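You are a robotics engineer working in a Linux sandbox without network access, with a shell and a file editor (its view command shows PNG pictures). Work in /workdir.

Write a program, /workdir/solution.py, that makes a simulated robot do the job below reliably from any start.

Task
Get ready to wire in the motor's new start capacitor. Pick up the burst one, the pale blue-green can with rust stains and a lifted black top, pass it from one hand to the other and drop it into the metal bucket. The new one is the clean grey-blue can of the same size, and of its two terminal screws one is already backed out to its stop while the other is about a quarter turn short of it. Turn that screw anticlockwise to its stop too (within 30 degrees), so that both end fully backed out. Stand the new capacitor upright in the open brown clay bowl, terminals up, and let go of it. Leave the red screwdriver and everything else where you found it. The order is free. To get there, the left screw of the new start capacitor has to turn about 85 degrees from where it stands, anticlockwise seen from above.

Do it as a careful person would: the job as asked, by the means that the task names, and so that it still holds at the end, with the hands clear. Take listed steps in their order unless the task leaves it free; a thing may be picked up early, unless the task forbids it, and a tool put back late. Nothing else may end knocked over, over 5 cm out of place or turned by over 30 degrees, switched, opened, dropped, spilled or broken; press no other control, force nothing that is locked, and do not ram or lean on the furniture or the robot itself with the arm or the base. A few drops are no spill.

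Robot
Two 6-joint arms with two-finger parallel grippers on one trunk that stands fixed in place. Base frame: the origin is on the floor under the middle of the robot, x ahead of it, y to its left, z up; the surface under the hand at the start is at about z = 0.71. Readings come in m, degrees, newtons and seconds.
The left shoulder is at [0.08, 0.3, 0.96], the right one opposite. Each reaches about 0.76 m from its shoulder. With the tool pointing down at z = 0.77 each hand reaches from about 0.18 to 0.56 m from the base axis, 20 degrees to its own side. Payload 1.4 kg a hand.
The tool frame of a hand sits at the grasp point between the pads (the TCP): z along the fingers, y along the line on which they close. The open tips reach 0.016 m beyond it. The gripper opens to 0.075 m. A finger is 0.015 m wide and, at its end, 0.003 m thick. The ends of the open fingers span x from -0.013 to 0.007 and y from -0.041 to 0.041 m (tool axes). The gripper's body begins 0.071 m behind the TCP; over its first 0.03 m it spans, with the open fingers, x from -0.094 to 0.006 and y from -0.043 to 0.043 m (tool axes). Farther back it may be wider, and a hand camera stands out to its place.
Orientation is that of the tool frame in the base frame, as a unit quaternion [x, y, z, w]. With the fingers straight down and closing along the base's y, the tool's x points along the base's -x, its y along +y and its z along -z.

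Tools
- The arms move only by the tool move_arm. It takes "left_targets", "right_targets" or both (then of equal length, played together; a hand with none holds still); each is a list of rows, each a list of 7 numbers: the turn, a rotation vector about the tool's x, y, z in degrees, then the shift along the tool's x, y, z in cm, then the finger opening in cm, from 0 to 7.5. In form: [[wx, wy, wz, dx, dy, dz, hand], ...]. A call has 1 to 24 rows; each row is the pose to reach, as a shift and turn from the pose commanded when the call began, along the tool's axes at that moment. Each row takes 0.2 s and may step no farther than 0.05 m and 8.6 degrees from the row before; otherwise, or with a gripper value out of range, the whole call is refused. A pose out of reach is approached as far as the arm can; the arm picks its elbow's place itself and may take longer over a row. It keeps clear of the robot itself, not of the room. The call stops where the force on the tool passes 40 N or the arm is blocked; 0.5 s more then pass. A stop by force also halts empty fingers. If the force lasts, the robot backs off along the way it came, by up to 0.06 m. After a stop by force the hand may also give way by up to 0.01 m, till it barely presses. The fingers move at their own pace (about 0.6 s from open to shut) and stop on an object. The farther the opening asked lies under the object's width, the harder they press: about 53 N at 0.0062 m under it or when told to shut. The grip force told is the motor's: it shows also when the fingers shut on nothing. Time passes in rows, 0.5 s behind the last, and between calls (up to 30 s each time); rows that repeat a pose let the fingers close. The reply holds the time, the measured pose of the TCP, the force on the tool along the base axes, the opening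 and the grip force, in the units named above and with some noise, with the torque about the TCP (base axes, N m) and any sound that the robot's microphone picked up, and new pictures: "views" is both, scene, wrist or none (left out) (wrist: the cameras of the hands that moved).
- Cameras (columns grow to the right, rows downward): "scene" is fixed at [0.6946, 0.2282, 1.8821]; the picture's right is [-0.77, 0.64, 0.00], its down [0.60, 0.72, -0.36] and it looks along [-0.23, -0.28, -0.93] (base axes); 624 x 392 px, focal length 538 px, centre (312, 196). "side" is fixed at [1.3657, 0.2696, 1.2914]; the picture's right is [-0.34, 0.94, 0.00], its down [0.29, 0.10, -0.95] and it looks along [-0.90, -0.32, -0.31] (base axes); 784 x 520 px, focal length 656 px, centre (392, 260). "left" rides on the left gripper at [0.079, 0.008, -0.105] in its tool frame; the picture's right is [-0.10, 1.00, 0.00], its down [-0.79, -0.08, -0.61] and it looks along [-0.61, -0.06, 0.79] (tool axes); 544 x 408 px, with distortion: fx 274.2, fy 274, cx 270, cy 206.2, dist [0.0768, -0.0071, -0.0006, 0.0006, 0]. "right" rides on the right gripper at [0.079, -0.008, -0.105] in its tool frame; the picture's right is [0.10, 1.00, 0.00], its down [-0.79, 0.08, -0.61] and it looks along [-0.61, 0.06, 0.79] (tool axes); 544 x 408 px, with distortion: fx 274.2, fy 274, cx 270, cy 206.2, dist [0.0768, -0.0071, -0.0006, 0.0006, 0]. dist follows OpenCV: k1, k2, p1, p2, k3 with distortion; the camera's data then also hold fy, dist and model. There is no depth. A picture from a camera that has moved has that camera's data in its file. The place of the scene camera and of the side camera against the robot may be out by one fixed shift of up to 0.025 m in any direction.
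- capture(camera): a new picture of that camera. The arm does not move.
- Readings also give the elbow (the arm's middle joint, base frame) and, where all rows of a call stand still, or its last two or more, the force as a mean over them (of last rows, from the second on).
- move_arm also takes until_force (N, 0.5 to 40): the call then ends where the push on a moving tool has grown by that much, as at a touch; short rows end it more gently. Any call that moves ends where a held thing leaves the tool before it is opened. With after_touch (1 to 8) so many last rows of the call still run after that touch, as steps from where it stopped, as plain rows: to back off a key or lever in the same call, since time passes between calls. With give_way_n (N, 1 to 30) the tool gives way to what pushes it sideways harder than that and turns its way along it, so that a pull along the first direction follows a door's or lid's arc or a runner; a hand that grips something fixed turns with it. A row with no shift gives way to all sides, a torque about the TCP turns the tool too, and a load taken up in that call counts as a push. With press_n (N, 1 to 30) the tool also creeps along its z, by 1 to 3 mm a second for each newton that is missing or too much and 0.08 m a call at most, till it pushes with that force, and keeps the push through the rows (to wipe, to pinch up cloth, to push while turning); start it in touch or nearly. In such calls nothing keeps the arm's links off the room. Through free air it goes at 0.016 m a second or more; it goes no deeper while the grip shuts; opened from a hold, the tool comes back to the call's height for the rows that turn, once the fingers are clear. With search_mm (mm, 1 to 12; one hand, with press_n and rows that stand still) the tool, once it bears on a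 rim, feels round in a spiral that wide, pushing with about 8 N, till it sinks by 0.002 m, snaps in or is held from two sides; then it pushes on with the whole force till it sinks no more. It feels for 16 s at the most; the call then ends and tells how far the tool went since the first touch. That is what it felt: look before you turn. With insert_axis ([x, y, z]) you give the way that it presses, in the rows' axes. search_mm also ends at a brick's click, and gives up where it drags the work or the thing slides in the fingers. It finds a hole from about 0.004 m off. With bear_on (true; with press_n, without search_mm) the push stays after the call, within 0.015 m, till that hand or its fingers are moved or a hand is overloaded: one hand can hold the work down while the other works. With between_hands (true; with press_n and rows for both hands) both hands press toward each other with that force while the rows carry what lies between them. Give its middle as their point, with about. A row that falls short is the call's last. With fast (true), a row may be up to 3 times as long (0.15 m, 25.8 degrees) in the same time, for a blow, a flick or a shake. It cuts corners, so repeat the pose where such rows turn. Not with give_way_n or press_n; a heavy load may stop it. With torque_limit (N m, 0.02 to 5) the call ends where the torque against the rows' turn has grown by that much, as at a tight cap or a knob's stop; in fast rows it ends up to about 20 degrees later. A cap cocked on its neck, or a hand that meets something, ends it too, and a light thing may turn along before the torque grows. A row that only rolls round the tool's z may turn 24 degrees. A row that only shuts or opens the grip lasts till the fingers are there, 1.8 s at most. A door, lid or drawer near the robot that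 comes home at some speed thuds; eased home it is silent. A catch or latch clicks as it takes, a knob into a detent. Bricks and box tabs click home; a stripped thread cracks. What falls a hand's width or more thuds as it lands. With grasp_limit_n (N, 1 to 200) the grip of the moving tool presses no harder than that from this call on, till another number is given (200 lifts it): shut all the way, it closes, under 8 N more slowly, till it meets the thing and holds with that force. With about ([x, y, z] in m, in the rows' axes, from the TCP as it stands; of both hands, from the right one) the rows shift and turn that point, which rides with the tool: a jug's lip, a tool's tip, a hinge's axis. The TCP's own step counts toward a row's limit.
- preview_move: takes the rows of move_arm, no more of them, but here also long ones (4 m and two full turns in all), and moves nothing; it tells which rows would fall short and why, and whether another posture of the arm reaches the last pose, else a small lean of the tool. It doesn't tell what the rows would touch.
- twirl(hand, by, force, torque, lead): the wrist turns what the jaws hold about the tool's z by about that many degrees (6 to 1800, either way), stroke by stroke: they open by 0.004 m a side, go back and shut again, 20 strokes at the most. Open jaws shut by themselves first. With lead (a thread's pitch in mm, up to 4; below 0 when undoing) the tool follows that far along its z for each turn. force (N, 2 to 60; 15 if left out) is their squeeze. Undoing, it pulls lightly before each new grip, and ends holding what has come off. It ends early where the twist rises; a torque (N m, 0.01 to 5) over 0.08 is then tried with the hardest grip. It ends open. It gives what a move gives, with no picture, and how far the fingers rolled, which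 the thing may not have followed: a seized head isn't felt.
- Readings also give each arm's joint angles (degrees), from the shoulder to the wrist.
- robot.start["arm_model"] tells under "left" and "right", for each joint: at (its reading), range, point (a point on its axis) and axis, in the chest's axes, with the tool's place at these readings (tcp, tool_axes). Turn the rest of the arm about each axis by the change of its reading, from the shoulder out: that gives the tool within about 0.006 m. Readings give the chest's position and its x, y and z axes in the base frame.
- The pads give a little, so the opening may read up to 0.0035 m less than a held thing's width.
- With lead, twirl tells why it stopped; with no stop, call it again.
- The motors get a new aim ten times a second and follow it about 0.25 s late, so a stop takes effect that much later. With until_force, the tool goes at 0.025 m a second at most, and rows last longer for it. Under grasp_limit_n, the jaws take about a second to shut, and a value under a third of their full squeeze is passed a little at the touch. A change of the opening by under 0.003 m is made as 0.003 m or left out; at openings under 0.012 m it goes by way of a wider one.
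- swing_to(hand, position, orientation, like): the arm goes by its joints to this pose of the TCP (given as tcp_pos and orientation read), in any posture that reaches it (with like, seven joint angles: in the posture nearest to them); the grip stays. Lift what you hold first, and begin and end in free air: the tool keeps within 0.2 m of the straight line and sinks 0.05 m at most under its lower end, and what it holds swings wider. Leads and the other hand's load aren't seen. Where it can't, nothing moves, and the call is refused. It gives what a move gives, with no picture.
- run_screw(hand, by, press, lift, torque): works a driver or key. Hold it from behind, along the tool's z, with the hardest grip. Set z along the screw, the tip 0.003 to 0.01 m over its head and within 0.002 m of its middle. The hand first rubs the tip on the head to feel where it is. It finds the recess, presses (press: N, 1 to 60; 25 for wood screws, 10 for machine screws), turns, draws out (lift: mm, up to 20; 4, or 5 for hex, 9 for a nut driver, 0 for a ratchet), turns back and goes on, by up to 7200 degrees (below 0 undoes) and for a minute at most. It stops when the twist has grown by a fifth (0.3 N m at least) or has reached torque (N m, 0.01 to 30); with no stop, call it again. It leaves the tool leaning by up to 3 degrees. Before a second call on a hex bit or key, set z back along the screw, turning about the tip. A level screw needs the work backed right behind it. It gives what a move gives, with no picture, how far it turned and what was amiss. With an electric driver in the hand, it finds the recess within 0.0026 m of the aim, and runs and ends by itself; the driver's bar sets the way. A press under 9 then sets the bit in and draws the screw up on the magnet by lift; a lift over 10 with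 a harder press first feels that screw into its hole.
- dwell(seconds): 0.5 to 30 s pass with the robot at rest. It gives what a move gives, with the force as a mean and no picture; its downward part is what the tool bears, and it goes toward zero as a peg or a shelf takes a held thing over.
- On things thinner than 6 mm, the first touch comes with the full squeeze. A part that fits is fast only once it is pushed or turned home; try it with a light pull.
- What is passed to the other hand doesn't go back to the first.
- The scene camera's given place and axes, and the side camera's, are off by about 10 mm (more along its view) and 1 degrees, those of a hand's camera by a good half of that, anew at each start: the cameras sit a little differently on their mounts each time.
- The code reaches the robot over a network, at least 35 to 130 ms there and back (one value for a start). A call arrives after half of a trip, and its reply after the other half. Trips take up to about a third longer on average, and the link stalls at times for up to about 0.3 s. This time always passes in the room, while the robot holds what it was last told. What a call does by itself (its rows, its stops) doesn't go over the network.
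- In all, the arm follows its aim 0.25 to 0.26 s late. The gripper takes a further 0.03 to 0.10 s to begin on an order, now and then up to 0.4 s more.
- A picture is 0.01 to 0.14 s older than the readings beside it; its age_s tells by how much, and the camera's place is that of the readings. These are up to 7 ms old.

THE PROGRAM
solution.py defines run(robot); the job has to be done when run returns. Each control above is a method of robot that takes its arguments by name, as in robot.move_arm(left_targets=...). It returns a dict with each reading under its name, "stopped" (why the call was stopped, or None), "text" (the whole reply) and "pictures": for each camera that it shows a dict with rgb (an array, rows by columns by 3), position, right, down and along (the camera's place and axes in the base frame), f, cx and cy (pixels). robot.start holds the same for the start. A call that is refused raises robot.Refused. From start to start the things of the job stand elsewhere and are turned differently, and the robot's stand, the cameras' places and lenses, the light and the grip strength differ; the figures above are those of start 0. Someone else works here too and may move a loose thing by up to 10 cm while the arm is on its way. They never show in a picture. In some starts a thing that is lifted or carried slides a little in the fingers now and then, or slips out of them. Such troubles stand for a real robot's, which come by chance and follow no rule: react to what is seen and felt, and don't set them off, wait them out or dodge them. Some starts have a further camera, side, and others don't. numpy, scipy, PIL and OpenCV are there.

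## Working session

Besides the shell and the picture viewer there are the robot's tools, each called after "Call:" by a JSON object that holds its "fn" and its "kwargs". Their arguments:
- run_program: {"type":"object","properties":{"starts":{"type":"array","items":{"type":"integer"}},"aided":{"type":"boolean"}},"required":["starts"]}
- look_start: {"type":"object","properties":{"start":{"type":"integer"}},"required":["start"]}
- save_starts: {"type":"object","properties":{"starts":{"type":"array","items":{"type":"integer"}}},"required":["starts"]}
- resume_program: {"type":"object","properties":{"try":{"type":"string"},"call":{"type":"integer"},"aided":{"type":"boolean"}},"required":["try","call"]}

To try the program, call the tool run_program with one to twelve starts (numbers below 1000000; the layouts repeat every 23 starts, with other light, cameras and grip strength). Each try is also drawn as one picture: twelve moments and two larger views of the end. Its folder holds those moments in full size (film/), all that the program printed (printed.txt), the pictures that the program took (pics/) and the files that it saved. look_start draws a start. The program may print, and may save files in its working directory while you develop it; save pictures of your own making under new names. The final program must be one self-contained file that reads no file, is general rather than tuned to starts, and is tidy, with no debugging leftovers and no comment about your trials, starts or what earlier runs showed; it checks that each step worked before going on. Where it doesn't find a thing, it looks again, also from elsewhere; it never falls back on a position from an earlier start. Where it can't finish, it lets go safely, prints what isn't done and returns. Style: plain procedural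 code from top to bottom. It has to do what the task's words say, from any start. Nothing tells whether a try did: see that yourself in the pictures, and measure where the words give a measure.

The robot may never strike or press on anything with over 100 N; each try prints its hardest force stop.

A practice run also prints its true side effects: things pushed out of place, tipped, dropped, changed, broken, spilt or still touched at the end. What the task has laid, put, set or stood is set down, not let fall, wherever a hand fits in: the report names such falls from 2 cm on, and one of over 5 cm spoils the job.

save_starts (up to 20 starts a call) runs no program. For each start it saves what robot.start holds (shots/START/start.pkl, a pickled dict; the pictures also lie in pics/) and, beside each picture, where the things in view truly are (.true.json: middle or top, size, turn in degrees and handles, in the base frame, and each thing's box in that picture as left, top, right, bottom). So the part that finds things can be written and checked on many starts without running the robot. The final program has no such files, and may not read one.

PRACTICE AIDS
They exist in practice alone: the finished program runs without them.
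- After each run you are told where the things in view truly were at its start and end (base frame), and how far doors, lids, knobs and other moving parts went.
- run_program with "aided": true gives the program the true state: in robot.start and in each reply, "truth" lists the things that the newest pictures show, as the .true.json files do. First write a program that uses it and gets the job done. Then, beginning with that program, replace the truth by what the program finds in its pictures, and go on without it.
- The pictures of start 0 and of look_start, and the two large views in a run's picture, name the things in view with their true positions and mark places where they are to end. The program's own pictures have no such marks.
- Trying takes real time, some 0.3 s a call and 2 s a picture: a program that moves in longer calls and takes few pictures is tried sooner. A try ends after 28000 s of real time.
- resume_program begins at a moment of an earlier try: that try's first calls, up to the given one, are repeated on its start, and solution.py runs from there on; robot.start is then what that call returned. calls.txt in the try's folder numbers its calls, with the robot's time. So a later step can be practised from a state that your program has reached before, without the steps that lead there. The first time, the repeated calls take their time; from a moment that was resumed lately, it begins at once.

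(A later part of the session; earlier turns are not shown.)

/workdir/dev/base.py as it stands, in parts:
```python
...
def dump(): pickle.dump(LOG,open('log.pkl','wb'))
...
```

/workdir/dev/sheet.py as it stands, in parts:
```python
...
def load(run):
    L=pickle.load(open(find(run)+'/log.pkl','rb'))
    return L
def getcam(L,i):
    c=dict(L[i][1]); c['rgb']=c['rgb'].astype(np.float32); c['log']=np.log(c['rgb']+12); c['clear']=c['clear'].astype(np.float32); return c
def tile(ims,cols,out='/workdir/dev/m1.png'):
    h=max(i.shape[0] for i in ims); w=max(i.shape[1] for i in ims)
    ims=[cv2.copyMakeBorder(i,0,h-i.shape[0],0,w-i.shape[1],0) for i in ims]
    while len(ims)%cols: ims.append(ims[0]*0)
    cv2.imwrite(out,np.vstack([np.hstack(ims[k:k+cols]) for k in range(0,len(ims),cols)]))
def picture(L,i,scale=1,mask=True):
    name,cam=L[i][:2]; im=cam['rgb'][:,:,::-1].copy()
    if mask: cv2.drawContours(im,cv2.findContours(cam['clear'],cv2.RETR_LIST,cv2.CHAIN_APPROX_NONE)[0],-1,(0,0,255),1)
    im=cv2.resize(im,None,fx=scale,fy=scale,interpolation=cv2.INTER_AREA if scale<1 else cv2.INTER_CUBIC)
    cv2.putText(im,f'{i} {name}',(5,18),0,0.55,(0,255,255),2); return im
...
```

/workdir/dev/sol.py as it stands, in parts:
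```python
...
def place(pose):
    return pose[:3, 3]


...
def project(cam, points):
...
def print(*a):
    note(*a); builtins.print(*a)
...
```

Call:
{"fn": "run_program", "kwargs": {"starts": [62,63,68,100,101,102,103,104]}}

```text
start 62: the program ran to its end; ended at 256 s after 171 calls; force stops 0; side effects: none; picture: runs/019_start62/film.png
truly, at the start (base frame, m): burst start capacitor middle [0.511, -0.19, 0.735], turned -90.0 degrees; metal bucket middle [0.623, 0.352, 0.84], turned 119.0 degrees; new start capacitor middle [0.529, -0.05, 0.735], turned -90.0 degrees; clay bowl middle [0.792, -0.096, 0.748], turned -119.0 degrees; red screwdriver middle [0.502, -0.397, 0.723], turned -90.0 degrees; metal bucket handle middle [0.704, 0.396, 0.945], turned to 93.0 degrees (shut 93.0, open -93.0)
truly, at the end (base frame, m): burst start capacitor middle [0.631, 0.369, 0.739], turned -80.0 degrees; metal bucket middle [0.626, 0.352, 0.84], turned 119.0 degrees; new start capacitor middle [0.792, -0.096, 0.776], turned -94.0 degrees; clay bowl middle [0.792, -0.096, 0.748], turned -119.0 degrees; red screwdriver middle [0.502, -0.397, 0.723], turned -90.0 degrees
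truly, parts that move: metal bucket handle turns from 93 (shut) to -93 (open) degrees: 93 at the start, 93 to 93 on the way, 93 at the end; right screw of the new start capacitor turns from 0 (shut) to 1200 (open) degrees: 1200 at the start, 1196 to 1200 on the way, 1196.7 at the end; left screw of the new start capacitor turns from 0 (shut) to 1200 (open) degrees: 1110 at the start, 1109.8 to 1200 on the way, 1199.7 at the end; meter dial turns from 0 (shut) to 135 (open) degrees: 0 at the start, 0 to 0 on the way, 0 at the end
Done: the burst capacitor is in the bucket
Done: the new capacitor's left screw is backed out
Done: the new capacitor stands in the bowl

start 63: the program ran to its end; ended at 744 s after 430 calls; force stops 0; side effects: none; picture: runs/019_start63/film.png
truly, at the start (base frame, m): burst start capacitor middle [0.561, -0.24, 0.735], turned -90.0 degrees; metal bucket middle [0.612, 0.209, 0.84], turned -41.0 degrees; new start capacitor middle [0.579, -0.1, 0.735], turned -90.0 degrees; clay bowl middle [0.818, -0.227, 0.748], turned 56.0 degrees; red screwdriver middle [0.552, -0.447, 0.723], turned -90.0 degrees; metal bucket handle middle [0.551, 0.139, 0.945], turned to 93.0 degrees (shut 93.0, open -93.0)
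truly, at the end (base frame, m): burst start capacitor middle [0.629, 0.15, 0.739], turned 106.0 degrees; metal bucket middle [0.615, 0.209, 0.84], turned -41.0 degrees; new start capacitor middle [0.818, -0.224, 0.776], turned -85.0 degrees; clay bowl middle [0.818, -0.227, 0.748], turned 56.0 degrees; red screwdriver middle [0.552, -0.447, 0.723], turned -90.0 degrees
truly, parts that move: metal bucket handle turns from 93 (shut) to -93 (open) degrees: 93 at the start, 93 to 93 on the way, 93 at the end; blue reset button slides from 0 (shut) to 6 (open) mm: -0 at the start, -0 to -0 on the way, -0 at the end; right screw of the new start capacitor turns from 0 (shut) to 1200 (open) degrees: 1200 at the start, 1200 to 1200 on the way, 1200 at the end; right screw of the burst start capacitor turns from 0 (shut) to 1200 (open) degrees: 300 at the start, 300 to 300 on the way, 300 at the end; left screw of the burst start capacitor turns from 0 (shut) to 1200 (open) degrees: 300 at the start, 300 to 300 on the way, 300 at the end; left screw of the new start capacitor turns from 0 (shut) to 1200 (open) degrees: 1110 at the start, 1109.4 to 1200 on the way, 1200 at the end; green start button slides from 0 (shut) to 6 (open) mm: -0 at the start, -0 to -0 on the way, -0 at the end; red stop button slides from 0 (shut) to 6 (open) mm: -0 at the start, -0 to -0 on the way, -0 at the end
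bin_burst_can: the burst can isn't where it was
Done: the burst capacitor is in the bucket
Done: the new capacitor's left screw is backed out
stand_new_can: no clear way for the right arm
stand_new_can: no clear way for the right arm
stand_new_can: no clear way for the right arm
stand_new_can: no clear way for the right arm
stand_new_can: no clear way for the right arm
stand_new_can: no clear way for the right arm
stand_new_can: no clear way for the right arm
stand_new_can: no clear way for the right arm
stand_new_can: no clear way for the right arm
stand_new_can: no clear way for the right arm
NOT done: the new capacitor stands in the bowl

start 68: the program ran to its end; ended at 723 s after 473 calls; force stops 0; side effects: none; picture: runs/019_start68/film.png
truly, at the start (base frame, m): burst start capacitor middle [0.561, -0.19, 0.735], turned -90.0 degrees; metal bucket middle [0.569, 0.337, 0.84], turned -28.0 degrees; new start capacitor middle [0.579, -0.05, 0.735], turned -90.0 degrees; clay bowl middle [0.785, -0.061, 0.748], turned 27.0 degrees; red screwdriver middle [0.552, -0.397, 0.723], turned -90.0 degrees; metal bucket handle middle [0.525, 0.256, 0.945], turned to 93.0 degrees (shut 93.0, open -93.0)
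truly, at the end (base frame, m): burst start capacitor middle [0.602, 0.347, 0.739], turned -81.0 degrees; metal bucket middle [0.569, 0.337, 0.84], turned -28.0 degrees; new start capacitor middle [0.777, -0.057, 0.776], turned -71.0 degrees; clay bowl middle [0.785, -0.061, 0.748], turned 27.0 degrees; red screwdriver middle [0.552, -0.397, 0.723], turned -90.0 degrees; metal bucket handle middle [0.525, 0.256, 0.945], turned to 93.0 degrees (shut 93.0, open -93.0)
truly, parts that move: metal bucket handle turns from 93 (shut) to -93 (open) degrees: 93 at the start, 93 to 93 on the way, 93 at the end; right screw of the new start capacitor turns from 0 (shut) to 1200 (open) degrees: 1200 at the start, 1200 to 1200 on the way, 1200 at the end; left screw of the burst start capacitor turns from 0 (shut) to 1200 (open) degrees: 300 at the start, 300 to 300 on the way, 300 at the end; left screw of the new start capacitor turns from 0 (shut) to 1200 (open) degrees: 1110 at the start, 1108.7 to 1200 on the way, 1200 at the end
Done: the burst capacitor is in the bucket
turn_screw: the screw doesn't show yet that it is at its stop
turn_screw: the new can isn't where it was
free_hand: stopped in row 2 (right hand): the held thing left the tool; the commanded pose is now the measured one
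turn_screw: the new can isn't where it was
turn_screw: the new can isn't where it was
turn_screw: the new can isn't where it was
turn_screw: the new can isn't where it was
free_hand: stopped in row 4 (right hand): the held thing left the tool; the commanded pose is now the measured one
turn_screw: the new can isn't where it was
turn_screw: the new can isn't where it was
turn_screw: the new can isn't where it was
turn_screw: the new can isn't where it was
NOT done: the new capacitor's left screw is backed out
Done: the new capacitor stands in the bowl

start 100: the program ran to its end; ended at 664 s after 424 calls; force stops 0; side effects: none; picture: runs/019_start100/film.png
truly, at the start (base frame, m): burst start capacitor middle [0.511, -0.19, 0.735], turned -90.0 degrees; metal bucket middle [0.585, 0.342, 0.84], turned 155.0 degrees; new start capacitor middle [0.529, -0.05, 0.735], turned -90.0 degrees; clay bowl middle [0.755, -0.16, 0.748], turned 144.0 degrees; red screwdriver middle [0.502, -0.397, 0.723], turned -90.0 degrees; right screw of the new start capacitor middle [0.583, -0.059, 0.737], turned to 1200.0 degrees (shut 0.0, open 1200.0); metal bucket handle middle [0.624, 0.426, 0.945], turned to 93.0 degrees (shut 93.0, open -93.0)
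truly, at the end (base frame, m): burst start capacitor middle [0.594, 0.356, 0.739], turned -88.0 degrees; metal bucket middle [0.585, 0.342, 0.84], turned 155.0 degrees; left screw of the new start capacitor middle [0.754, -0.156, 0.829], turned to 1200.0 degrees (shut 0.0, open 1200.0); new start capacitor middle [0.759, -0.165, 0.776], turned -76.0 degrees; clay bowl middle [0.755, -0.16, 0.748], turned 144.0 degrees; red screwdriver middle [0.502, -0.397, 0.723], turned -90.0 degrees; metal bucket handle middle [0.624, 0.426, 0.945], turned to 93.0 degrees (shut 93.0, open -93.0)
truly, parts that move: right screw of the new start capacitor turns from 0 (shut) to 1200 (open) degrees: 1200 at the start, 1199.8 to 1200 on the way, 1200 at the end; metal bucket handle turns from 93 (shut) to -93 (open) degrees: 93 at the start, 93 to 93 on the way, 93 at the end; left screw of the new start capacitor turns from 0 (shut) to 1200 (open) degrees: 1110 at the start, 1109.9 to 1200 on the way, 1200 at the end; green start button slides from 0 (shut) to 6 (open) mm: -0 at the start, -0 to -0 on the way, -0 at the end
Done: the burst capacitor is in the bucket
turn_screw: the screw doesn't show yet that it is at its stop
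turn_screw: the new can isn't where it was
turn_screw: the new can isn't where it was
turn_screw: the new can isn't where it was
turn_screw: the new can isn't where it was
turn_screw: the new can isn't where it was
free_hand: stopped in row 3 (right hand): the held thing left the tool; the commanded pose is now the measured one
turn_screw: the new can isn't where it was
turn_screw: the new can isn't where it was
turn_screw: the new can isn't where it was
turn_screw: the new can isn't where it was
NOT done: the new capacitor's left screw is backed out
Done: the new capacitor stands in the bowl

start 101: the program ran to its end; ended at 828 s after 471 calls; force stops 0; side effects: none; picture: runs/019_start101/film.png
truly, at the start (base frame, m): burst start capacitor middle [0.511, -0.24, 0.735], turned -90.0 degrees; metal bucket middle [0.631, 0.252, 0.84], turned 8.0 degrees; left screw of the new start capacitor middle [0.583, -0.09, 0.737], turned to 1110.0 degrees (shut 0.0, open 1200.0); new start capacitor middle [0.529, -0.1, 0.735], turned -90.0 degrees; clay bowl middle [0.665, -0.224, 0.748], turned 3.0 degrees; red screwdriver middle [0.502, -0.447, 0.723], turned -90.0 degrees; metal bucket handle middle [0.644, 0.16, 0.945], turned to 93.0 degrees (shut 93.0, open -93.0)
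truly, at the end (base frame, m): burst start capacitor middle [0.646, 0.296, 0.739], turned -90.0 degrees; metal bucket middle [0.634, 0.251, 0.84], turned 8.0 degrees; left screw of the new start capacitor middle [0.661, -0.211, 0.829], turned to 1200.0 degrees (shut 0.0, open 1200.0); new start capacitor middle [0.665, -0.22, 0.776], turned -83.0 degrees; clay bowl middle [0.665, -0.224, 0.748], turned 3.0 degrees; red screwdriver middle [0.502, -0.447, 0.723], turned -90.0 degrees; right screw of the new start capacitor middle [0.663, -0.23, 0.829], turned to 1200.0 degrees (shut 0.0, open 1200.0)
truly, parts that move: left screw of the new start capacitor turns from 0 (shut) to 1200 (open) degrees: 1110 at the start, 1109.9 to 1200 on the way, 1200 at the end; metal bucket handle turns from 93 (shut) to -93 (open) degrees: 93 at the start, 93 to 93 on the way, 93 at the end; right screw of the new start capacitor turns from 0 (shut) to 1200 (open) degrees: 1200 at the start, 1200 to 1200 on the way, 1200 at the end; big pulley turns from 0 (shut) to 360 (open) degrees: 0 at the start, 0 to 0 on the way, 0 at the end; blue reset button slides from 0 (shut) to 6 (open) mm: -0 at the start, -0 to -0 on the way, -0 at the end; green start button slides from 0 (shut) to 6 (open) mm: -0 at the start, -0 to -0 on the way, -0 at the end
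bin_burst_can: the burst can is still on the bench
bin_burst_can: the burst can isn't to be found
bin_burst_can: the burst can isn't to be found
bin_burst_can: the burst can isn't to be found
bin_burst_can: the burst can isn't to be found
bin_burst_can: the burst can isn't to be found
bin_burst_can: the burst can isn't to be found
bin_burst_can: the burst can isn't to be found
bin_burst_can: the burst can isn't to be found
bin_burst_can: the burst can isn't to be found
NOT done: the burst capacitor is in the bucket
Done: the new capacitor's left screw is backed out
Done: the new capacitor stands in the bowl

start 102: the program ran to its end; ended at 59 s after 33 calls; force stops 0; side effects: none; picture: runs/019_start102/film.png
truly, at the start (base frame, m): burst start capacitor middle [0.511, -0.24, 0.735], turned -90.0 degrees; metal bucket middle [0.492, 0.245, 0.84], turned -176.0 degrees; new start capacitor middle [0.529, -0.1, 0.735], turned -90.0 degrees; clay bowl middle [0.766, -0.047, 0.748], turned -64.0 degrees; red screwdriver middle [0.502, -0.447, 0.723], turned -90.0 degrees; metal bucket handle middle [0.485, 0.337, 0.945], turned to 93.0 degrees (shut 93.0, open -93.0)
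truly, at the end (base frame, m): burst start capacitor middle [0.511, -0.24, 0.735], turned -90.0 degrees; metal bucket middle [0.492, 0.245, 0.84], turned -176.0 degrees; new start capacitor middle [0.529, -0.1, 0.735], turned -90.0 degrees; clay bowl middle [0.766, -0.047, 0.748], turned -64.0 degrees; red screwdriver middle [0.502, -0.447, 0.723], turned -90.0 degrees; metal bucket handle middle [0.485, 0.337, 0.945], turned to 93.0 degrees (shut 93.0, open -93.0)
truly, parts that move: metal bucket handle turns from 93 (shut) to -93 (open) degrees: 93 at the start, 93 to 93 on the way, 93 at the end
get_ready: a pose is out of the left arm's reach
park: a pose is out of the left arm's reach
get_ready: a pose is out of the left arm's reach
park: a pose is out of the left arm's reach
get_ready: a pose is out of the left arm's reach
park: a pose is out of the left arm's reach
get_ready: a pose is out of the left arm's reach
park: a pose is out of the left arm's reach
NOT done: the burst capacitor is in the bucket
put_down: a pose is out of the left arm's reach
park: a pose is out of the left arm's reach
put_down: a pose is out of the left arm's reach
park: a pose is out of the left arm's reach
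put_down: a pose is out of the left arm's reach
park: a pose is out of the left arm's reach
NOT done: the new capacitor's left screw is backed out
put_down: a pose is out of the left arm's reach
park: a pose is out of the left arm's reach
put_down: a pose is out of the left arm's reach
park: a pose is out of the left arm's reach
put_down: a pose is out of the left arm's reach
park: a pose is out of the left arm's reach
NOT done: the new capacitor stands in the bowl
put_down: a pose is out of the left arm's reach
park: a pose is out of the left arm's reach
put_down: a pose is out of the left arm's reach
park: a pose is out of the left arm's reach
put_down: a pose is out of the left arm's reach
park: a pose is out of the left arm's reach
put_down: a pose is out of the left arm's reach
park: a pose is out of the left arm's reach
put_down: a pose is out of the left arm's reach
park: a pose is out of the left arm's reach
put_down: a pose is out of the left arm's reach
park: a pose is out of the left arm's reach

start 103: the program ran to its end; ended at 310 s after 204 calls; force stops 0; side effects: none; picture: runs/019_start103/film.png
truly, at the start (base frame, m): burst start capacitor middle [0.511, -0.24, 0.735], turned -90.0 degrees; metal bucket middle [0.498, 0.185, 0.84], turned 1.0 degrees; new start capacitor middle [0.529, -0.1, 0.735], turned -90.0 degrees; clay bowl middle [0.768, -0.043, 0.748], turned -40.0 degrees; red screwdriver middle [0.502, -0.447, 0.723], turned -90.0 degrees; metal bucket handle middle [0.5, 0.092, 0.945], turned to 93.0 degrees (shut 93.0, open -93.0)
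truly, at the end (base frame, m): burst start capacitor middle [0.508, 0.18, 0.739], turned -110.0 degrees; metal bucket middle [0.498, 0.185, 0.84], turned 1.0 degrees; new start capacitor middle [0.771, -0.049, 0.776], turned -70.0 degrees; clay bowl middle [0.768, -0.043, 0.748], turned -40.0 degrees; red screwdriver middle [0.502, -0.447, 0.723], turned -90.0 degrees
truly, parts that move: metal bucket handle turns from 93 (shut) to -93 (open) degrees: 93 at the start, 93 to 93 on the way, 93 at the end; right screw of the new start capacitor turns from 0 (shut) to 1200 (open) degrees: 1200 at the start, 1200 to 1200 on the way, 1200 at the end; left screw of the new start capacitor turns from 0 (shut) to 1200 (open) degrees: 1110 at the start, 1109.5 to 1200 on the way, 1200 at the end; left screw of the burst start capacitor turns from 0 (shut) to 1200 (open) degrees: 300 at the start, 300 to 300 on the way, 300 at the end; meter dial turns from 0 (shut) to 135 (open) degrees: 0 at the start, 0 to 0 on the way, 0 at the end
bin_burst_can: the burst can isn't where it was
Done: the burst capacitor is in the bucket
turn_screw: the screw doesn't show yet that it is at its stop
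Done: the new capacitor's left screw is backed out
Done: the new capacitor stands in the bowl

start 104: the program ran to its end; ended at 1316 s after 731 calls; force stops 0; side effects: none; picture: runs/019_start104/film.png
truly, at the start (base frame, m): burst start capacitor middle [0.511, -0.19, 0.735], turned -90.0 degrees; metal bucket middle [0.625, 0.312, 0.84], turned -148.0 degrees; new start capacitor middle [0.529, -0.05, 0.735], turned -90.0 degrees; clay bowl middle [0.706, -0.119, 0.748], turned 35.0 degrees; red screwdriver middle [0.502, -0.397, 0.723], turned -90.0 degrees; left screw of the burst start capacitor middle [0.567, -0.18, 0.736], turned to 300.0 degrees (shut 0.0, open 1200.0); metal bucket handle middle [0.576, 0.39, 0.945], turned to 93.0 degrees (shut 93.0, open -93.0); right screw of the new start capacitor middle [0.583, -0.059, 0.737], turned to 1200.0 degrees (shut 0.0, open 1200.0)
truly, at the end (base frame, m): burst start capacitor middle [0.653, 0.308, 0.739], turned 74.0 degrees; metal bucket middle [0.628, 0.311, 0.84], turned -148.0 degrees; new start capacitor middle [0.707, -0.115, 0.776], turned -74.0 degrees; clay bowl middle [0.706, -0.119, 0.748], turned 35.0 degrees; red screwdriver middle [0.502, -0.397, 0.723], turned -90.0 degrees; metal bucket handle middle [0.579, 0.389, 0.945], turned to 93.0 degrees (shut 93.0, open -93.0)
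truly, parts that move: left screw of the burst start capacitor turns from 0 (shut) to 1200 (open) degrees: 300 at the start, 300 to 300 on the way, 300 at the end; metal bucket handle turns from 93 (shut) to -93 (open) degrees: 93 at the start, 93 to 93 on the way, 93 at the end; right screw of the new start capacitor turns from 0 (shut) to 1200 (open) degrees: 1200 at the start, 1200 to 1200 on the way, 1200 at the end; big pulley turns from 0 (shut) to 360 (open) degrees: 0 at the start, 0 to 0 on the way, 0 at the end; left screw of the new start capacitor turns from 0 (shut) to 1200 (open) degrees: 1110 at the start, 1109.8 to 1200 on the way, 1200 at the end; green start button slides from 0 (shut) to 6 (open) mm: -0 at the start, -0 to -0 on the way, -0 at the end
bin_burst_can: the burst can is still on the bench
bin_burst_can: the burst can isn't to be found
bin_burst_can: the burst can isn't to be found
bin_burst_can: the burst can isn't to be found
bin_burst_can: the burst can isn't to be found
bin_burst_can: the burst can isn't to be found
bin_burst_can: the burst can isn't to be found
bin_burst_can: the right hand can't get at the burst can
bin_burst_can: the right hand can't get at the burst can
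bin_burst_can: the burst can isn't to be found
NOT done: the burst capacitor is in the bucket
Done: the new capacitor's left screw is backed out
stand_new_can: the new can doesn't stand in the bowl
stand_new_can: the new can isn't where it was
stand_new_can: the right hand can't get at the new can
stand_new_can: the new can isn't where it was
stand_new_can: the new can isn't where it was
stand_new_can: the right hand can't get at the new can
stand_new_can: the right hand can't get at the new can
stand_new_can: the new can isn't where it was
stand_new_can: the new can isn't where it was
stand_new_can: the right hand can't get at the new can
NOT done: the new capacitor stands in the bowl
```

```bash
cd /workdir; head -12 runs/019_start102/trace.txt | cut -c1-200; echo; echo == 63; n=$(grep -n "no clear way" runs/019_start63/trace.txt | head -1 | cut -d: -f1); sed -n "$((n-9)),$((n+16))p" runs/019_start63/trace.txt | cut -c1-190; echo == 101; n=$(grep -n "still on the bench" runs/019_start101/trace.txt | head -1 | cut -d: -f1); sed -n "$((n-8)),$((n+1))p" runs/019_start101/trace.txt | cut -c1-190;  echo == 104; n=$(grep -n "still on the bench" runs/019_start104/trace.txt | head -1 | cut -d: -f1); sed -n "$((n-8)),$((n+1))p" runs/019_start104/trace.txt | cut -c1-190
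```

```text
  0 t0.0 l travel<park p [0.239 0.462 1.034] err [0. 0. 0.] [0. 0. 0.] F [-0.7, -0.2, -1.4] o 0.0749 q [-36.   1.  91.  87.  90. -36.]
get_ready: a pose is out of the left arm's reach
  1 t1.8 l set_grip<free_hand p [0.239 0.462 1.034] err [0. 0. 0.] [0. 0. 0.] F [-0.6, -0.6, 0.1] o 0.0749 q [-36.   1.  91.  87.  90. -36.]
  1 t1.8 l travel<park p [0.239 0.462 1.034] err [0. 0. 0.] [0. 0. 0.] F [-0.6, -0.6, 0.1] o 0.0749 q [-36.   1.  91.  87.  90. -36.]
park: a pose is out of the left arm's reach
  2 t3.6 r set_grip<free_hand p [ 0.398 -0.3    0.885] err [0. 0. 0.] [0. 0. 0.] F [0.2, 1.0, 0.6] o 0.0749 q [ 0. 27. 93. 60. 90. -0.]
  3 t5.6 r travel<park p [ 0.301 -0.419  0.898] err [ 1.  1. -2.] [ 0.3  0.5 -0. ] F [3.0, -1.4, 0.1] o 0.0749 q [-26.  12. 110.  58.  90.  -1.]
  3 t5.6 l travel<park p [0.239 0.461 1.034] err [ 0. -0.  0.] [0. 0. 0.] F [0.4, 0.3, -0.1] o 0.0749 q [-36.   1.  91.  87.  90. -36.]
get_ready: a pose is out of the left arm's reach
  4 t7.4 l set_grip<free_hand p [0.239 0.462 1.034] err [0. 0. 0.] [0. 0. 0.] F [0.0, 0.4, -0.1] o 0.0749 q [-36.   1.  91.  87.  90. -36.]
  4 t7.4 l travel<park p [0.239 0.462 1.034] err [0. 0. 0.] [0. 0. 0.] F [0.0, 0.4, -0.1] o 0.0749 q [-36.   1.  91.  87.  90. -36.]
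park: a pose is out of the left arm's reach

== 63
  view 67 right (call 196)
  198 t307.4 r travel<look_at_can p [ 0.492 -0.373  0.854] err [2. 2. 3.] [-0.1 -0.4 -0.4] F [-4.6, 1.8, 0.4] o 0.075 q [-10.  36.  85.  43.  90.  -0.]
  view 68 right (call 199)
  200 t309.5 r travel<look_at_can p [ 0.487 -0.21   0.855] err [-3. -4.  4.] [ 0.  -0.3  0.2] F [1.5, 0.4, 0.2] o 0.075 q [12. 36. 85. 44. 90. -0.]
  view 69 right (call 201)
  202 t312.0 r travel<look_at_can p [ 0.494 -0.037  0.852] err [ 1. -1.  1.] [ 0.1 -0.5  0.1] F [-10.8, -7.1, -1.1] o 0.075 q [31. 54. 54. 56. 90. -0.]
  view 70 right (call 203)
  205 t318.5 r travel<look_at_can p [0.452 0.086 0.8  ] err [ 6. -1.  5.] [ 0.2 -0.6  0.4] F [-0.4, 0.3, 2.2] o 0.075 q [ 44.  44. 111. -35.  90.   0.]
  view 71 right (call 206)
stand_new_can: no clear way for the right arm
  207 t320.7 l set_grip<free_hand p [0.241 0.462 1.06 ] err [1. 2. 0.] [ 0.1 -0.1  0.3] F [0.7, -0.7, -0.7] o 0.0748 q [-42. -17. 101.  71.  91.   3.]
  208 t322.4 r free_hand<succeeds p [0.41  0.047 0.816] err [ 0. -3. -8.] [0.2 0.9 0.3] F [3.7, 2.7, -2.6] o 0.075 q [ 45.  32. 126. -37.  90.   0.]
  209 t324.2 r set_grip<free_hand p [0.41  0.047 0.816] err [ 0. -3. -8.] [0.2 0.9 0.3] F [3.3, 2.1, -1.7] o 0.075 q [ 45.  32. 126. -37.  90.   0.]
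  210 t328.9 r travel<park p [ 0.299 -0.416  0.898] err [-1.  4. -2.] [ 0.3  0.9 -0.5] F [-0.8, 0.4, -2.6] o 0.075 q [-26.  12. 111.  58.  90.  -1.]
  view 72 scene (call 211)
    patch [ 0.856 -0.576  0.735] 0.4333 0.3332 -0.0098
    patch [0.82  0.284 0.735] 0 0.2556 -0.0143
    patch [ 0.828 -0.24   0.735] 0.6417 0.2356 0.0008
    patch [ 0.644 -0.28   0.735] 0.3833 0.0 0.0
    patch [ 0.708 -0.288  0.735] 0.475 0.0 0.0
    patch [ 0.712 -0.152  0.735] 0.3333 0.0 0.0
  212 t331.2 r travel<look_at_can p [ 0.339 -0.372  0.851] err [-1. -0. -0.] [-0.1  0.3  0.1] F [4.4, -2.8, 0.0] o 0.075 q [-15.   7. 127.  31.  90.   0.]
  view 73 right (call 213)
  214 t333.9 r travel<look_at_can p [ 0.339 -0.208  0.85 ] err [-1.  1. -1.] [0.1 0.1 0.7] F [-2.7, -1.5, -0.6] o 0.075 q [ 18.   8. 126.  31.  90.   1.]
  view 74 right (call 215)
    outline new [ 0.37  -0.2    0.735] [ 0.5945 -0.1765  0.7864] 0.6848
== 101
  71 t118.2 l travel<park p [0.245 0.46  1.061] err [ 5. -0.  1.] [ 0.5 -0.5  0.4] F [2.5, 1.2, 2.4] o 0.075 q [-41. -17. 101.  70.  91.   4.]
  view 23 scene (call 72)
    patch [ 0.52  -0.1    0.735] 0.9583 0.2929 0.0018
    patch [0.756 0.432 0.735] 0.7593 0.277 -0.0072
    patch [ 0.756 -0.564  0.735] 0.7123 0.2965 -0.0092
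    patch [0.768 0.388 0.735] 0 0.285 -0.0081
    patch [0.744 0.476 0.735] 0.3088 0.2689 -0.0066
    patch [0.792 0.304 0.735] 0 0.3003 -0.0065
bin_burst_can: the burst can is still on the bench
  73 t120.3 l set_grip<free_hand p [0.244 0.46  1.061] err [ 5. -0.  1.] [ 0.5 -0.5  0.4] F [1.5, 0.1, 2.1] o 0.075 q [-41. -17. 101.  70.  91.   4.]
== 104
  67 t108.5 l travel<park p [0.242 0.46  1.062] err [ 2. -0.  2.] [ 0.3 -0.4  0.5] F [-0.4, -0.5, -0.4] o 0.0746 q [-41. -17. 101.  71.  92.   3.]
  view 23 scene (call 68)
    patch [ 0.524 -0.044  0.735] 1.0 0.2829 0.0057
    patch [0.804 0.52  0.735] 0.4021 0.2824 -0.0117
    patch [ 0.676 -0.232  0.735] 0.45 0.0 0.0
    patch [ 0.76  -0.52   0.735] 0.7971 0.3448 -0.0219
    patch [0.824 0.136 0.735] 0.3583 0.0 0.0
    patch [ 0.584 -0.196  0.735] 0.4583 0.0 0.0
bin_burst_can: the burst can is still on the bench
  69 t110.7 l set_grip<free_hand p [0.242 0.46  1.062] err [ 2. -0.  2.] [ 0.2 -0.5  0.5] F [-0.4, 0.0, 0.9] o 0.0746 q [-41. -17. 101.  71.  92.   3.]
```

```bash
cd /workdir; sed -n "/lower<stand_new_can/,\$p" runs/019_start63/trace.txt | grep -v "lower<" | head -22 | cut -c1-170; cd dev; python3 - <<'EOF'
from sheet import *
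A=load('019_start101'); B=load('019_start104'); C=load('019_start63')
tile([picture(A,23,1.2),picture(B,23,1.2)],2)
EOF
```

```text
  180 t268.7 r rise<lower p [ 0.807 -0.228  0.799] err [-10.  -0. -42.] [ 0.2  5.6 -0.1] F [9.3, 1.9, -4.8] o 0.0493 q [  6.  88.  36. -26.  90.   1.]
  181 t270.6 r set_grip<let_go p [ 0.814 -0.226  0.825] err [ -4.   1. -15.] [0.1 1.9 0. ] F [13.6, 0.6, -5.3] o 0.075 q [  6.  87.  36. -28.  90.   1.]
  182 t272.8 r stand_new_can<succeeds p [ 0.757 -0.233  0.847] err [ -1.  -0. -12.] [ 0.1  1.1 -0.1] F [5.6, 0.8, -2.4] o 0.075 q [  5.  67.  74. -47.  90.   1.]
  183 t275.2 r travel<look_at_can p [ 0.708 -0.237  0.815] err [-1. -0. -9.] [0.  0.6 0. ] F [3.1, -0.5, -2.0] o 0.075 q [  6.  59.  74. -12.  90.   0.]
  view 61 right (call 184)
  185 t279.2 r travel<park p [ 0.3   -0.422  0.899] err [-0. -2. -1.] [0.2 0.2 0.1] F [3.1, -0.4, 0.5] o 0.075 q [-27.  12. 110.  58.  90.  -2.]
  view 62 scene (call 186)
    patch [ 0.856 -0.576  0.735] 0.4667 0.3299 -0.009
    patch [0.82  0.284 0.735] 0 0.2549 -0.0141
    patch [ 0.828 -0.24   0.735] 0.6667 0.2334 0.0016
    patch [ 0.644 -0.28   0.735] 0.3917 0.0 0.0
    patch [ 0.708 -0.288  0.735] 0.475 0.0 0.0
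    patch [ 0.712 -0.152  0.735] 0.3 0.0 0.0
  187 t281.5 r travel<look_at_can p [ 0.338 -0.372  0.849] err [-2. -0. -2.] [0.  0.4 0.2] F [3.5, -1.0, -0.3] o 0.075 q [-14.   7. 128.  31.  90.   0.]
  view 63 right (call 188)
  189 t284.3 r travel<look_at_can p [ 0.34  -0.212  0.851] err [-1. -2.  0.] [ 0.2 -0.2  0.7] F [-2.6, -1.9, 1.3] o 0.075 q [ 18.   8. 126.  31.  90.   0.]
  view 64 right (call 190)
    outline new [ 0.37  -0.2    0.735] [ 0.5912 -0.1769  0.7884] 0.7216
    label unlike 0.34
    identify new 0.2128 -0.0014 False
    end 123 0.0273
    inked 37 0
```

View /workdir/dev/m1.png

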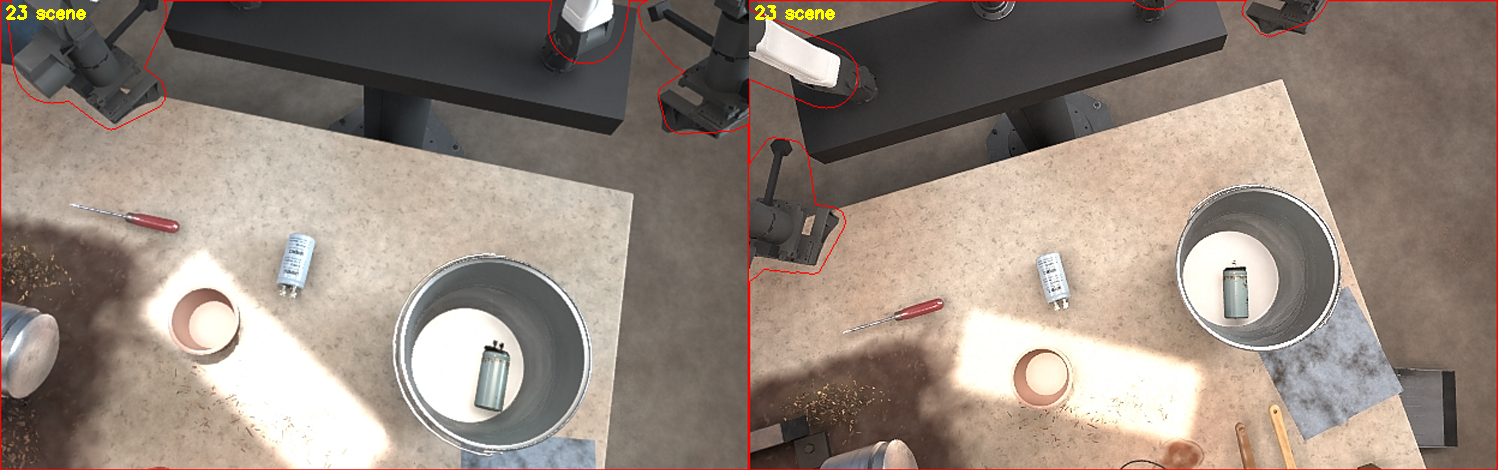

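```bash
cd /workdir; n=$(grep -n "doesn't stand in the bowl" runs/019_start104/trace.txt | head -1 | cut -d: -f1); sed -n "$((n-16)),$((n+22))p" runs/019_start104/trace.txt | cut -c1-150; echo == 68;  n=$(grep -n "doesn't show yet" runs/019_start68/trace.txt | head -1 | cut -d: -f1); sed -n "$((n-32)),$((n+42))p" runs/019_start68/trace.txt | grep -v "set_grip\|outline\|identify" | cut -c1-150
```

```text
  640 t1123.3 r lower<stand_new_can p [ 0.706 -0.119  0.782] err [ -8.  -1. -18.] [ 0.1  3.6 -0. ] F [-6.0, -0.5, 1.7] o 0.0493 q [ 16.  69.  79. -45.
  641 t1124.7 r lower<stand_new_can p [ 0.709 -0.118  0.782] err [ -5.  -0. -12.] [0.1 2.6 0. ] F [-3.6, -0.5, 1.3] o 0.0493 q [ 16.  70.  78. -46.  9
  642 t1125.6 r rise<lower p [ 0.709 -0.118  0.782] err [ -5.  -1. -24.] [ 0.1  2.4 -0. ] F [5.7, 1.0, -5.4] o 0.0493 q [ 16.  70.  78. -46.  90.   0.
  643 t1128.4 r set_grip<let_go p [ 0.708 -0.117  0.782] err [ -6.   0. -24.] [ 0.   2.7 -0.1] F [-0.4, -0.1, 1.0] o 0.0749 q [ 16.  70.  78. -46.  90
  644 t1130.6 r stand_new_can<succeeds p [ 0.656 -0.133  0.818] err [ -1.   1. -12.] [-0.   1.1  0.2] F [4.2, 1.1, -2.9] o 0.0749 q [ 16.  56. 101. -5
  645 t1134.2 r travel<look_at_can p [ 0.632 -0.139  0.84 ] err [0. 1. 1.] [-0.3 -0.4  0.1] F [-7.3, -2.7, -0.2] o 0.0749 q [16. 49. 76.  9. 90.  0.]
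  view 279 right (call 646)
    outline new [ 0.7132 -0.1166  0.7535] [ 0.7044 -0.1173  0.7712] 0.6441
    label few marks 0.6397 8
    identify new 0.3063 0.0074 False
    end 144 0.4037
    inked 2136 1935
    found new [ 0.7044 -0.1173  0.7712] [-0.2295 -0.09   -0.9691] [ 0.165   0.9777 -0.1298]
  view 280 scene (call 647)
    sight bowl 0.5671 [ 0.7069 -0.1179  0.786 ]
    stands [-0.0025  0.0006 -0.0148] [-0.2295 -0.09   -0.9691]
stand_new_can: the new can doesn't stand in the bowl
  648 t1136.9 l set_grip<free_hand p [0.239 0.46  1.061] err [-1. -1.  1.] [-0.2  0.1 -0. ] F [-0.7, 0.0, -0.2] o 0.0746 q [-41. -17. 101.  71.  92.  
  649 t1138.4 r free_hand<succeeds p [ 0.595 -0.149  0.875] err [ 4.  2. -6.] [-0.3 -0.1  0.1] F [4.9, 1.4, -0.8] o 0.0749 q [16. 38. 88.  9. 90.  0.]
  650 t1140.2 r set_grip<free_hand p [ 0.595 -0.149  0.874] err [ 4.  2. -6.] [-0.3 -0.1  0.1] F [5.3, 1.8, -0.2] o 0.0749 q [16. 38. 88.  9. 90.  0.]
  651 t1144.3 r travel<park p [ 0.303 -0.418  0.895] err [ 3.  2. -5.] [-0.1  0.  -0.2] F [1.9, 0.9, -0.3] o 0.0749 q [-26.  12. 111.  57.  90.  -1.]
  652 t1149.1 r travel<look_at_can p [ 0.621 -0.142  0.856] err [-2. -1. -0.] [-0.1  0.4 -0. ] F [-5.2, -2.1, 0.8] o 0.0749 q [16. 46. 78. 11. 90. -0.
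  view 281 right (call 653)
    outline new [ 0.7044 -0.1173  0.7712] [ 0.7459 -0.1063  0.7608] 0.679
    label unlike 0.0
    identify new 0.25 0.0118 False
    end 116 0.9878
    inked 0 0
  654 t1151.4 r travel<look_at_can p [ 0.665 -0.129  0.849] err [1. 0. 4.] [-0.3 -0.6 -0.1] F [-6.2, -1.4, 0.7] o 0.0749 q [16. 57. 59. 18. 90. -0.]
  view 282 right (call 655)
    outline new [ 0.7459 -0.1063  0.7608] [ 0.7446 -0.1084  0.7671] 0.791
    label unlike 0.0
    identify new 0.2844 0.016 False
    end 144 0.8707
    inked 0 0
    found new [ 0.7446 -0.1084  0.7671] [-0.9419 -0.2092  0.2627] [-0.1097 -0.5476 -0.8295]
  view 283 scene (call 656)
    sight bowl 0.4844 [ 0.7068 -0.1168  0.786 ]
  657 t1154.8 r set_grip<pick_up p [ 0.666 -0.129  0.849] err [2. 1. 4.] [-0.2 -0.6 -0.1] F [-6.5, -0.8, -0.6] o 0.0659 q [16. 57. 59. 18. 90. -0.]
== 68
    label 0.8783 26 0.0675
    turn 39.1553 [-0.0417  0.0495  0.1166] 0.0056
  116 t188.6 r turn_screw<succeeds p [ 0.453 -0.162  0.751] err [4. 1. 6.] [ 0.1 -0.7  0.5] F [4.3, 1.1, 2.9] o 0.0056 q [ 20.  57.  74.  51.  89. -12
  view 36 right (call 117)
    label 0.869 21 0.0933
    turn 59.3053 [-0.0619 -0.0272  0.1106] 0.0056
  118 t190.8 r turn_screw<succeeds p [ 0.452 -0.161  0.751] err [4. 1. 6.] [ 0.1 -0.5  0.5] F [4.7, 1.2, 2.7] o 0.0056 q [ 22.  56.  75.  50.  89. -26
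  view 37 right (call 119)
    label 0.7982 26 0.0642
    turn 74.103 [-0.1518  0.422   0.2997] 0.0056
  120 t193.1 r turn_screw<succeeds p [ 0.452 -0.16   0.75 ] err [4. 1. 6.] [ 0.5 -0.7  0.4] F [4.4, 1.9, 1.8] o 0.0056 q [ 23.  55.  77.  49.  89. -35
  view 38 right (call 121)
    label 0.8406 29 0.0749
    turn 84.2466 [-0.2961  0.3864  0.2726] 0.0056
  122 t195.3 r turn_screw<succeeds p [ 0.452 -0.16   0.75 ] err [4. 1. 6.] [ 1.  -0.9  0.8] F [4.6, 2.8, 2.2] o 0.0056 q [ 23.  54.  80.  47.  89. -42
  view 39 right (call 123)
    label 0.8611 30 0.0922
    turn 92.0147 [-0.5955  0.2735  0.1275] 0.0056
  124 t197.5 r turn_screw<succeeds p [ 0.452 -0.16   0.75 ] err [4. 2. 6.] [ 0.6 -0.6  0.7] F [4.3, 2.1, 3.1] o 0.0056 q [ 24.  53.  80.  47.  89. -49
  view 40 right (call 125)
    label 0.8295 34 0.0719
    turn 95.7651 [-0.5053  0.2822  3.3458] 0.0056
  126 t199.8 r turn_screw<succeeds p [ 0.451 -0.16   0.75 ] err [3. 2. 6.] [ 0.6 -0.7  0.9] F [3.6, 1.7, 3.0] o 0.0056 q [ 24.  53.  82.  47.  88. -54
  view 41 right (call 127)
    label 0.7867 35 0.0705
    turn 96.6182 [-0.32    0.2731  8.3993] 0.0056
  129 t204.4 r turn_screw<succeeds p [ 0.446 -0.164  0.785] err [ -4.  -2. -10.] [-0.8  0.3  0.2] F [-0.3, -0.6, -1.2] o 0.0126 q [ 24.  49.  81.  54.
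  view 42 right (call 130)
    label 0.9288 54 0.058
    slot 20 0.0817 96.6182
turn_screw: the screw doesn't show yet that it is at its stop
  133 t210.3 r free_hand<succeeds p [ 0.451 -0.162  0.847] err [-1.  0. -8.] [-0.9  0.6 -0. ] F [1.5, -0.3, -1.9] o 0.075 q [ 24.  45.  72.  66.  89. 
  135 t217.3 r travel<park p [ 0.301 -0.419  0.899] err [ 1.  1. -1.] [-0.2  0.6 -0.3] F [4.2, -0.6, 0.5] o 0.075 q [-26.  12. 110.  58.  90.  -2.]
  136 t219.9 r travel<look_at_can p [ 0.363 -0.204  0.853] err [1. 1. 2.] [-0.2 -0.2 -0.3] F [-1.4, -0.7, 1.0] o 0.075 q [ 18.  12. 120.  32.  90.  -0
  view 43 right (call 137)
    label 0.9499 77 0.0482
    found new [ 0.3889 -0.1942  0.73  ] [ 0.9112  0.4112 -0.0247] [0.0242 0.0063 0.9997]
  139 t225.5 r travel<pinch_screw p [ 0.446 -0.158  0.8  ] err [0. 2. 3.] [-0.3 -0.5 -0.6] F [-4.9, -2.0, 1.0] o 0.0143 q [17. 47. 80. 52. 90. 34.]
  view 44 right (call 140)
    label 0.812 37 0.0513
    servo 0.025 [-2.6184 -3.6101 24.8678] [0.8181 1.9433 0.7173]
  141 t227.9 r pinch_screw<turn_screw p [ 0.448 -0.163  0.778] err [2. 1. 6.] [-0.2 -0.9 -0.3] F [0.1, 0.7, 1.9] o 0.0143 q [16. 51. 78. 52. 90. 34.]
  view 45 right (call 142)
    label 0.8698 34 0.0549
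    servo 0.025 [1.233  0.2276 3.3757] [-0.1704  0.4543 -0.2387]
    servo 0.008 [ 1.3679  0.2779 20.3751] [-0.1704  0.4543 -0.2387]
  143 t230.1 r pinch_screw<turn_screw p [ 0.447 -0.163  0.758] err [2. 1. 6.] [-0.4 -0.8 -0.3] F [0.5, 0.8, 2.3] o 0.0143 q [16. 53. 79. 49. 89. 34.]
  view 46 right (call 144)
    label 0.8883 29 0.0843
    servo 0.008 [0.1359 0.9084 0.046 ] [ 0.1009  0.1649 -0.2278]
    servo 0 [0.1589 0.8942 8.046 ] [ 0.1009  0.1649 -0.2278]
  145 t232.6 r pinch_screw<turn_screw p [ 0.446 -0.162  0.75 ] err [1. 0. 7.] [-0.3 -0.6 -0. ] F [-2.3, -0.6, 2.1] o 0.0143 q [16. 54. 79. 48. 89. 34.
  view 47 right (call 146)
    label 0.8813 29 0.0922
    servo 0 [-0.2294  1.6866  0.1674] [ 0.5846 -1.2238 -0.3035]
    pinch 0.0056
  view 48 right (call 148)
    label 0.8896 29 0.0793
  149 t237.4 r turn_screw<succeeds p [ 0.442 -0.161  0.751] err [-2.  1.  7.] [-0.6  0.4  1.1] F [-4.2, -1.7, 3.5] o 0.0056 q [18. 56. 76. 50. 88. 16.
  view 49 right (call 150)
    label unlike 0.4273
    label unlike 0.3569
turn_screw: the new can isn't where it was
  TEXT stopped in row 2 (right hand): the held thing left the tool; the commanded pose is now the measured one
  153 t242.9 r free_hand<succeeds p [ 0.441 -0.164  0.763] err [0. 0. 0.] [0. 0. 0.] F [1.5, -0.1, -0.4] o 0.0126 q [17. 55. 75. 53. 88. 16.]
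```

```bash
cd /workdir/dev; python3 - <<'EOF'
from sheet import *
import sol,re
from sol import *
ims=[];sc=[]
for run in ('019_start62','019_start63','019_start68','019_start100','019_start101','019_start103','019_start104','017_start49','017_start57'):
    L=load(run)
    k=max(i for i,e in enumerate(L) if e[2]['held']['right'] is not None and e[0]=='right')+1
    print(run,k,L[k][0],L[k+1][0]); im=picture(L,k,0.8,False); cv2.putText(im,run,(150,320),0,0.6,(0,255,255),2); ims.append(im)
tile(ims,3)
EOF
```

```text
019_start62 56 right scene
019_start63 61 right scene
019_start68 137 right scene
019_start100 131 right scene
019_start101 186 right scene
019_start103 66 right scene
019_start104 279 right scene
017_start49 59 right scene
017_start57 54 right scene
```

View /workdir/dev/m1.png

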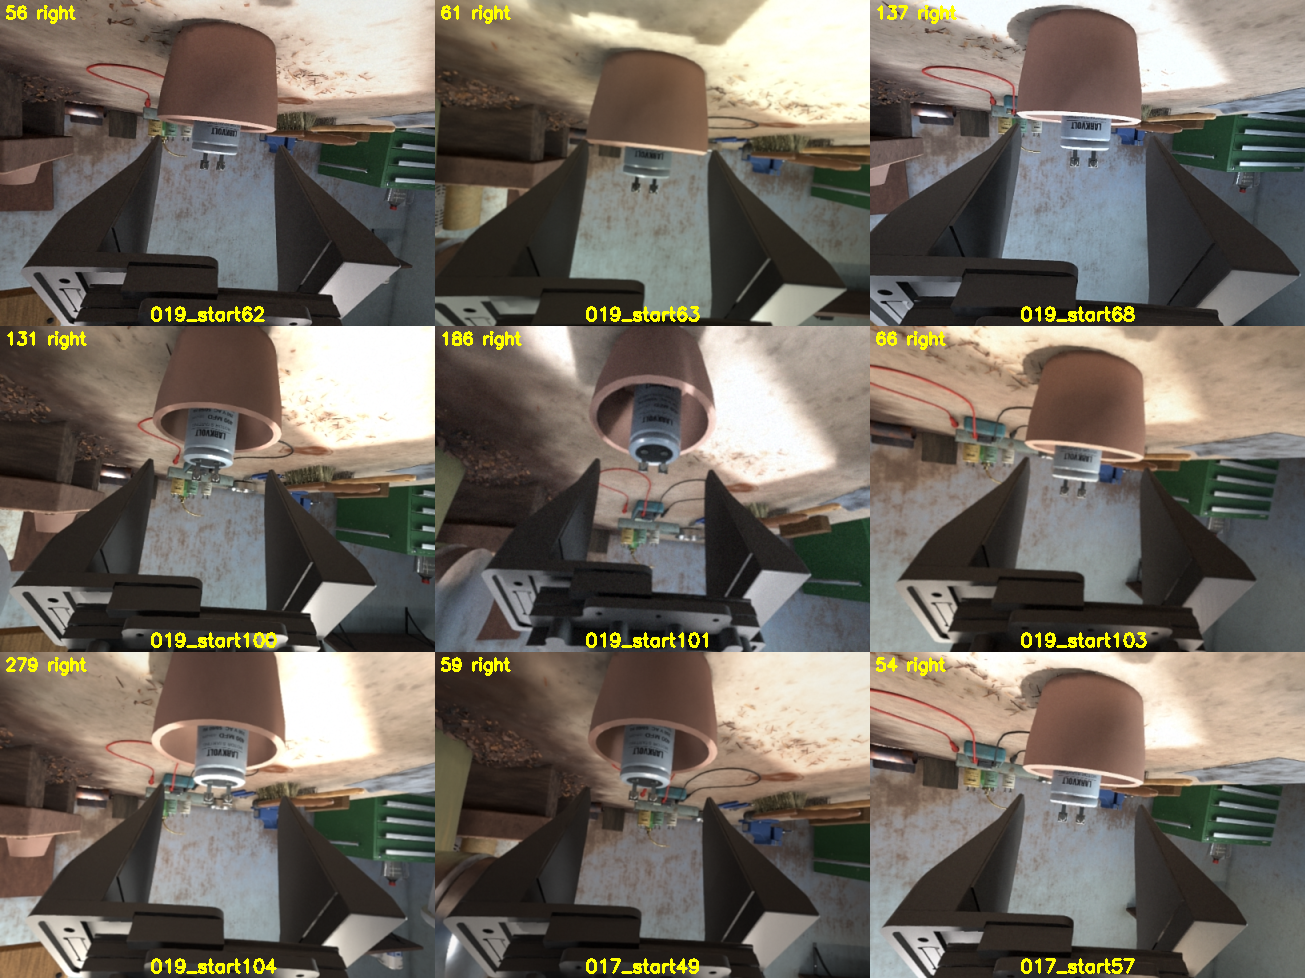

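```bash
cd /workdir/dev; python3 - <<'EOF'
from sheet import *
import sol,re
from sol import *
ims=[];S=[]
for run in ('019_start62','019_start63','019_start68','019_start100','019_start101','019_start103','019_start104','017_start49','017_start57','017_start51','017_start62','017_start68'):
    L=load(run)
    k=max(i for i,e in enumerate(L) if e[2]['held']['right'] is not None and e[0]=='right')+2
    cam=getcam(L,k); b=L[k][2]['seen']['bowl']; x,y=project(cam,place(b)).astype(int)
    im=cv2.copyMakeBorder(picture(L,k,1,True),50,50,50,50,0)[y:y+100,x:x+100]; im=cv2.resize(im,None,fx=3,fy=3,interpolation=cv2.INTER_CUBIC)
    cv2.putText(im,run,(5,20),0,0.6,(0,255,255),2); ims.append(im); S.append((run,cam,L[k][2],getcam(L,k-1),L[k-1][2]))
tile(ims,4); pickle.dump(S,open('stand.pkl','wb'))
EOF
```

```text
(no output)
```

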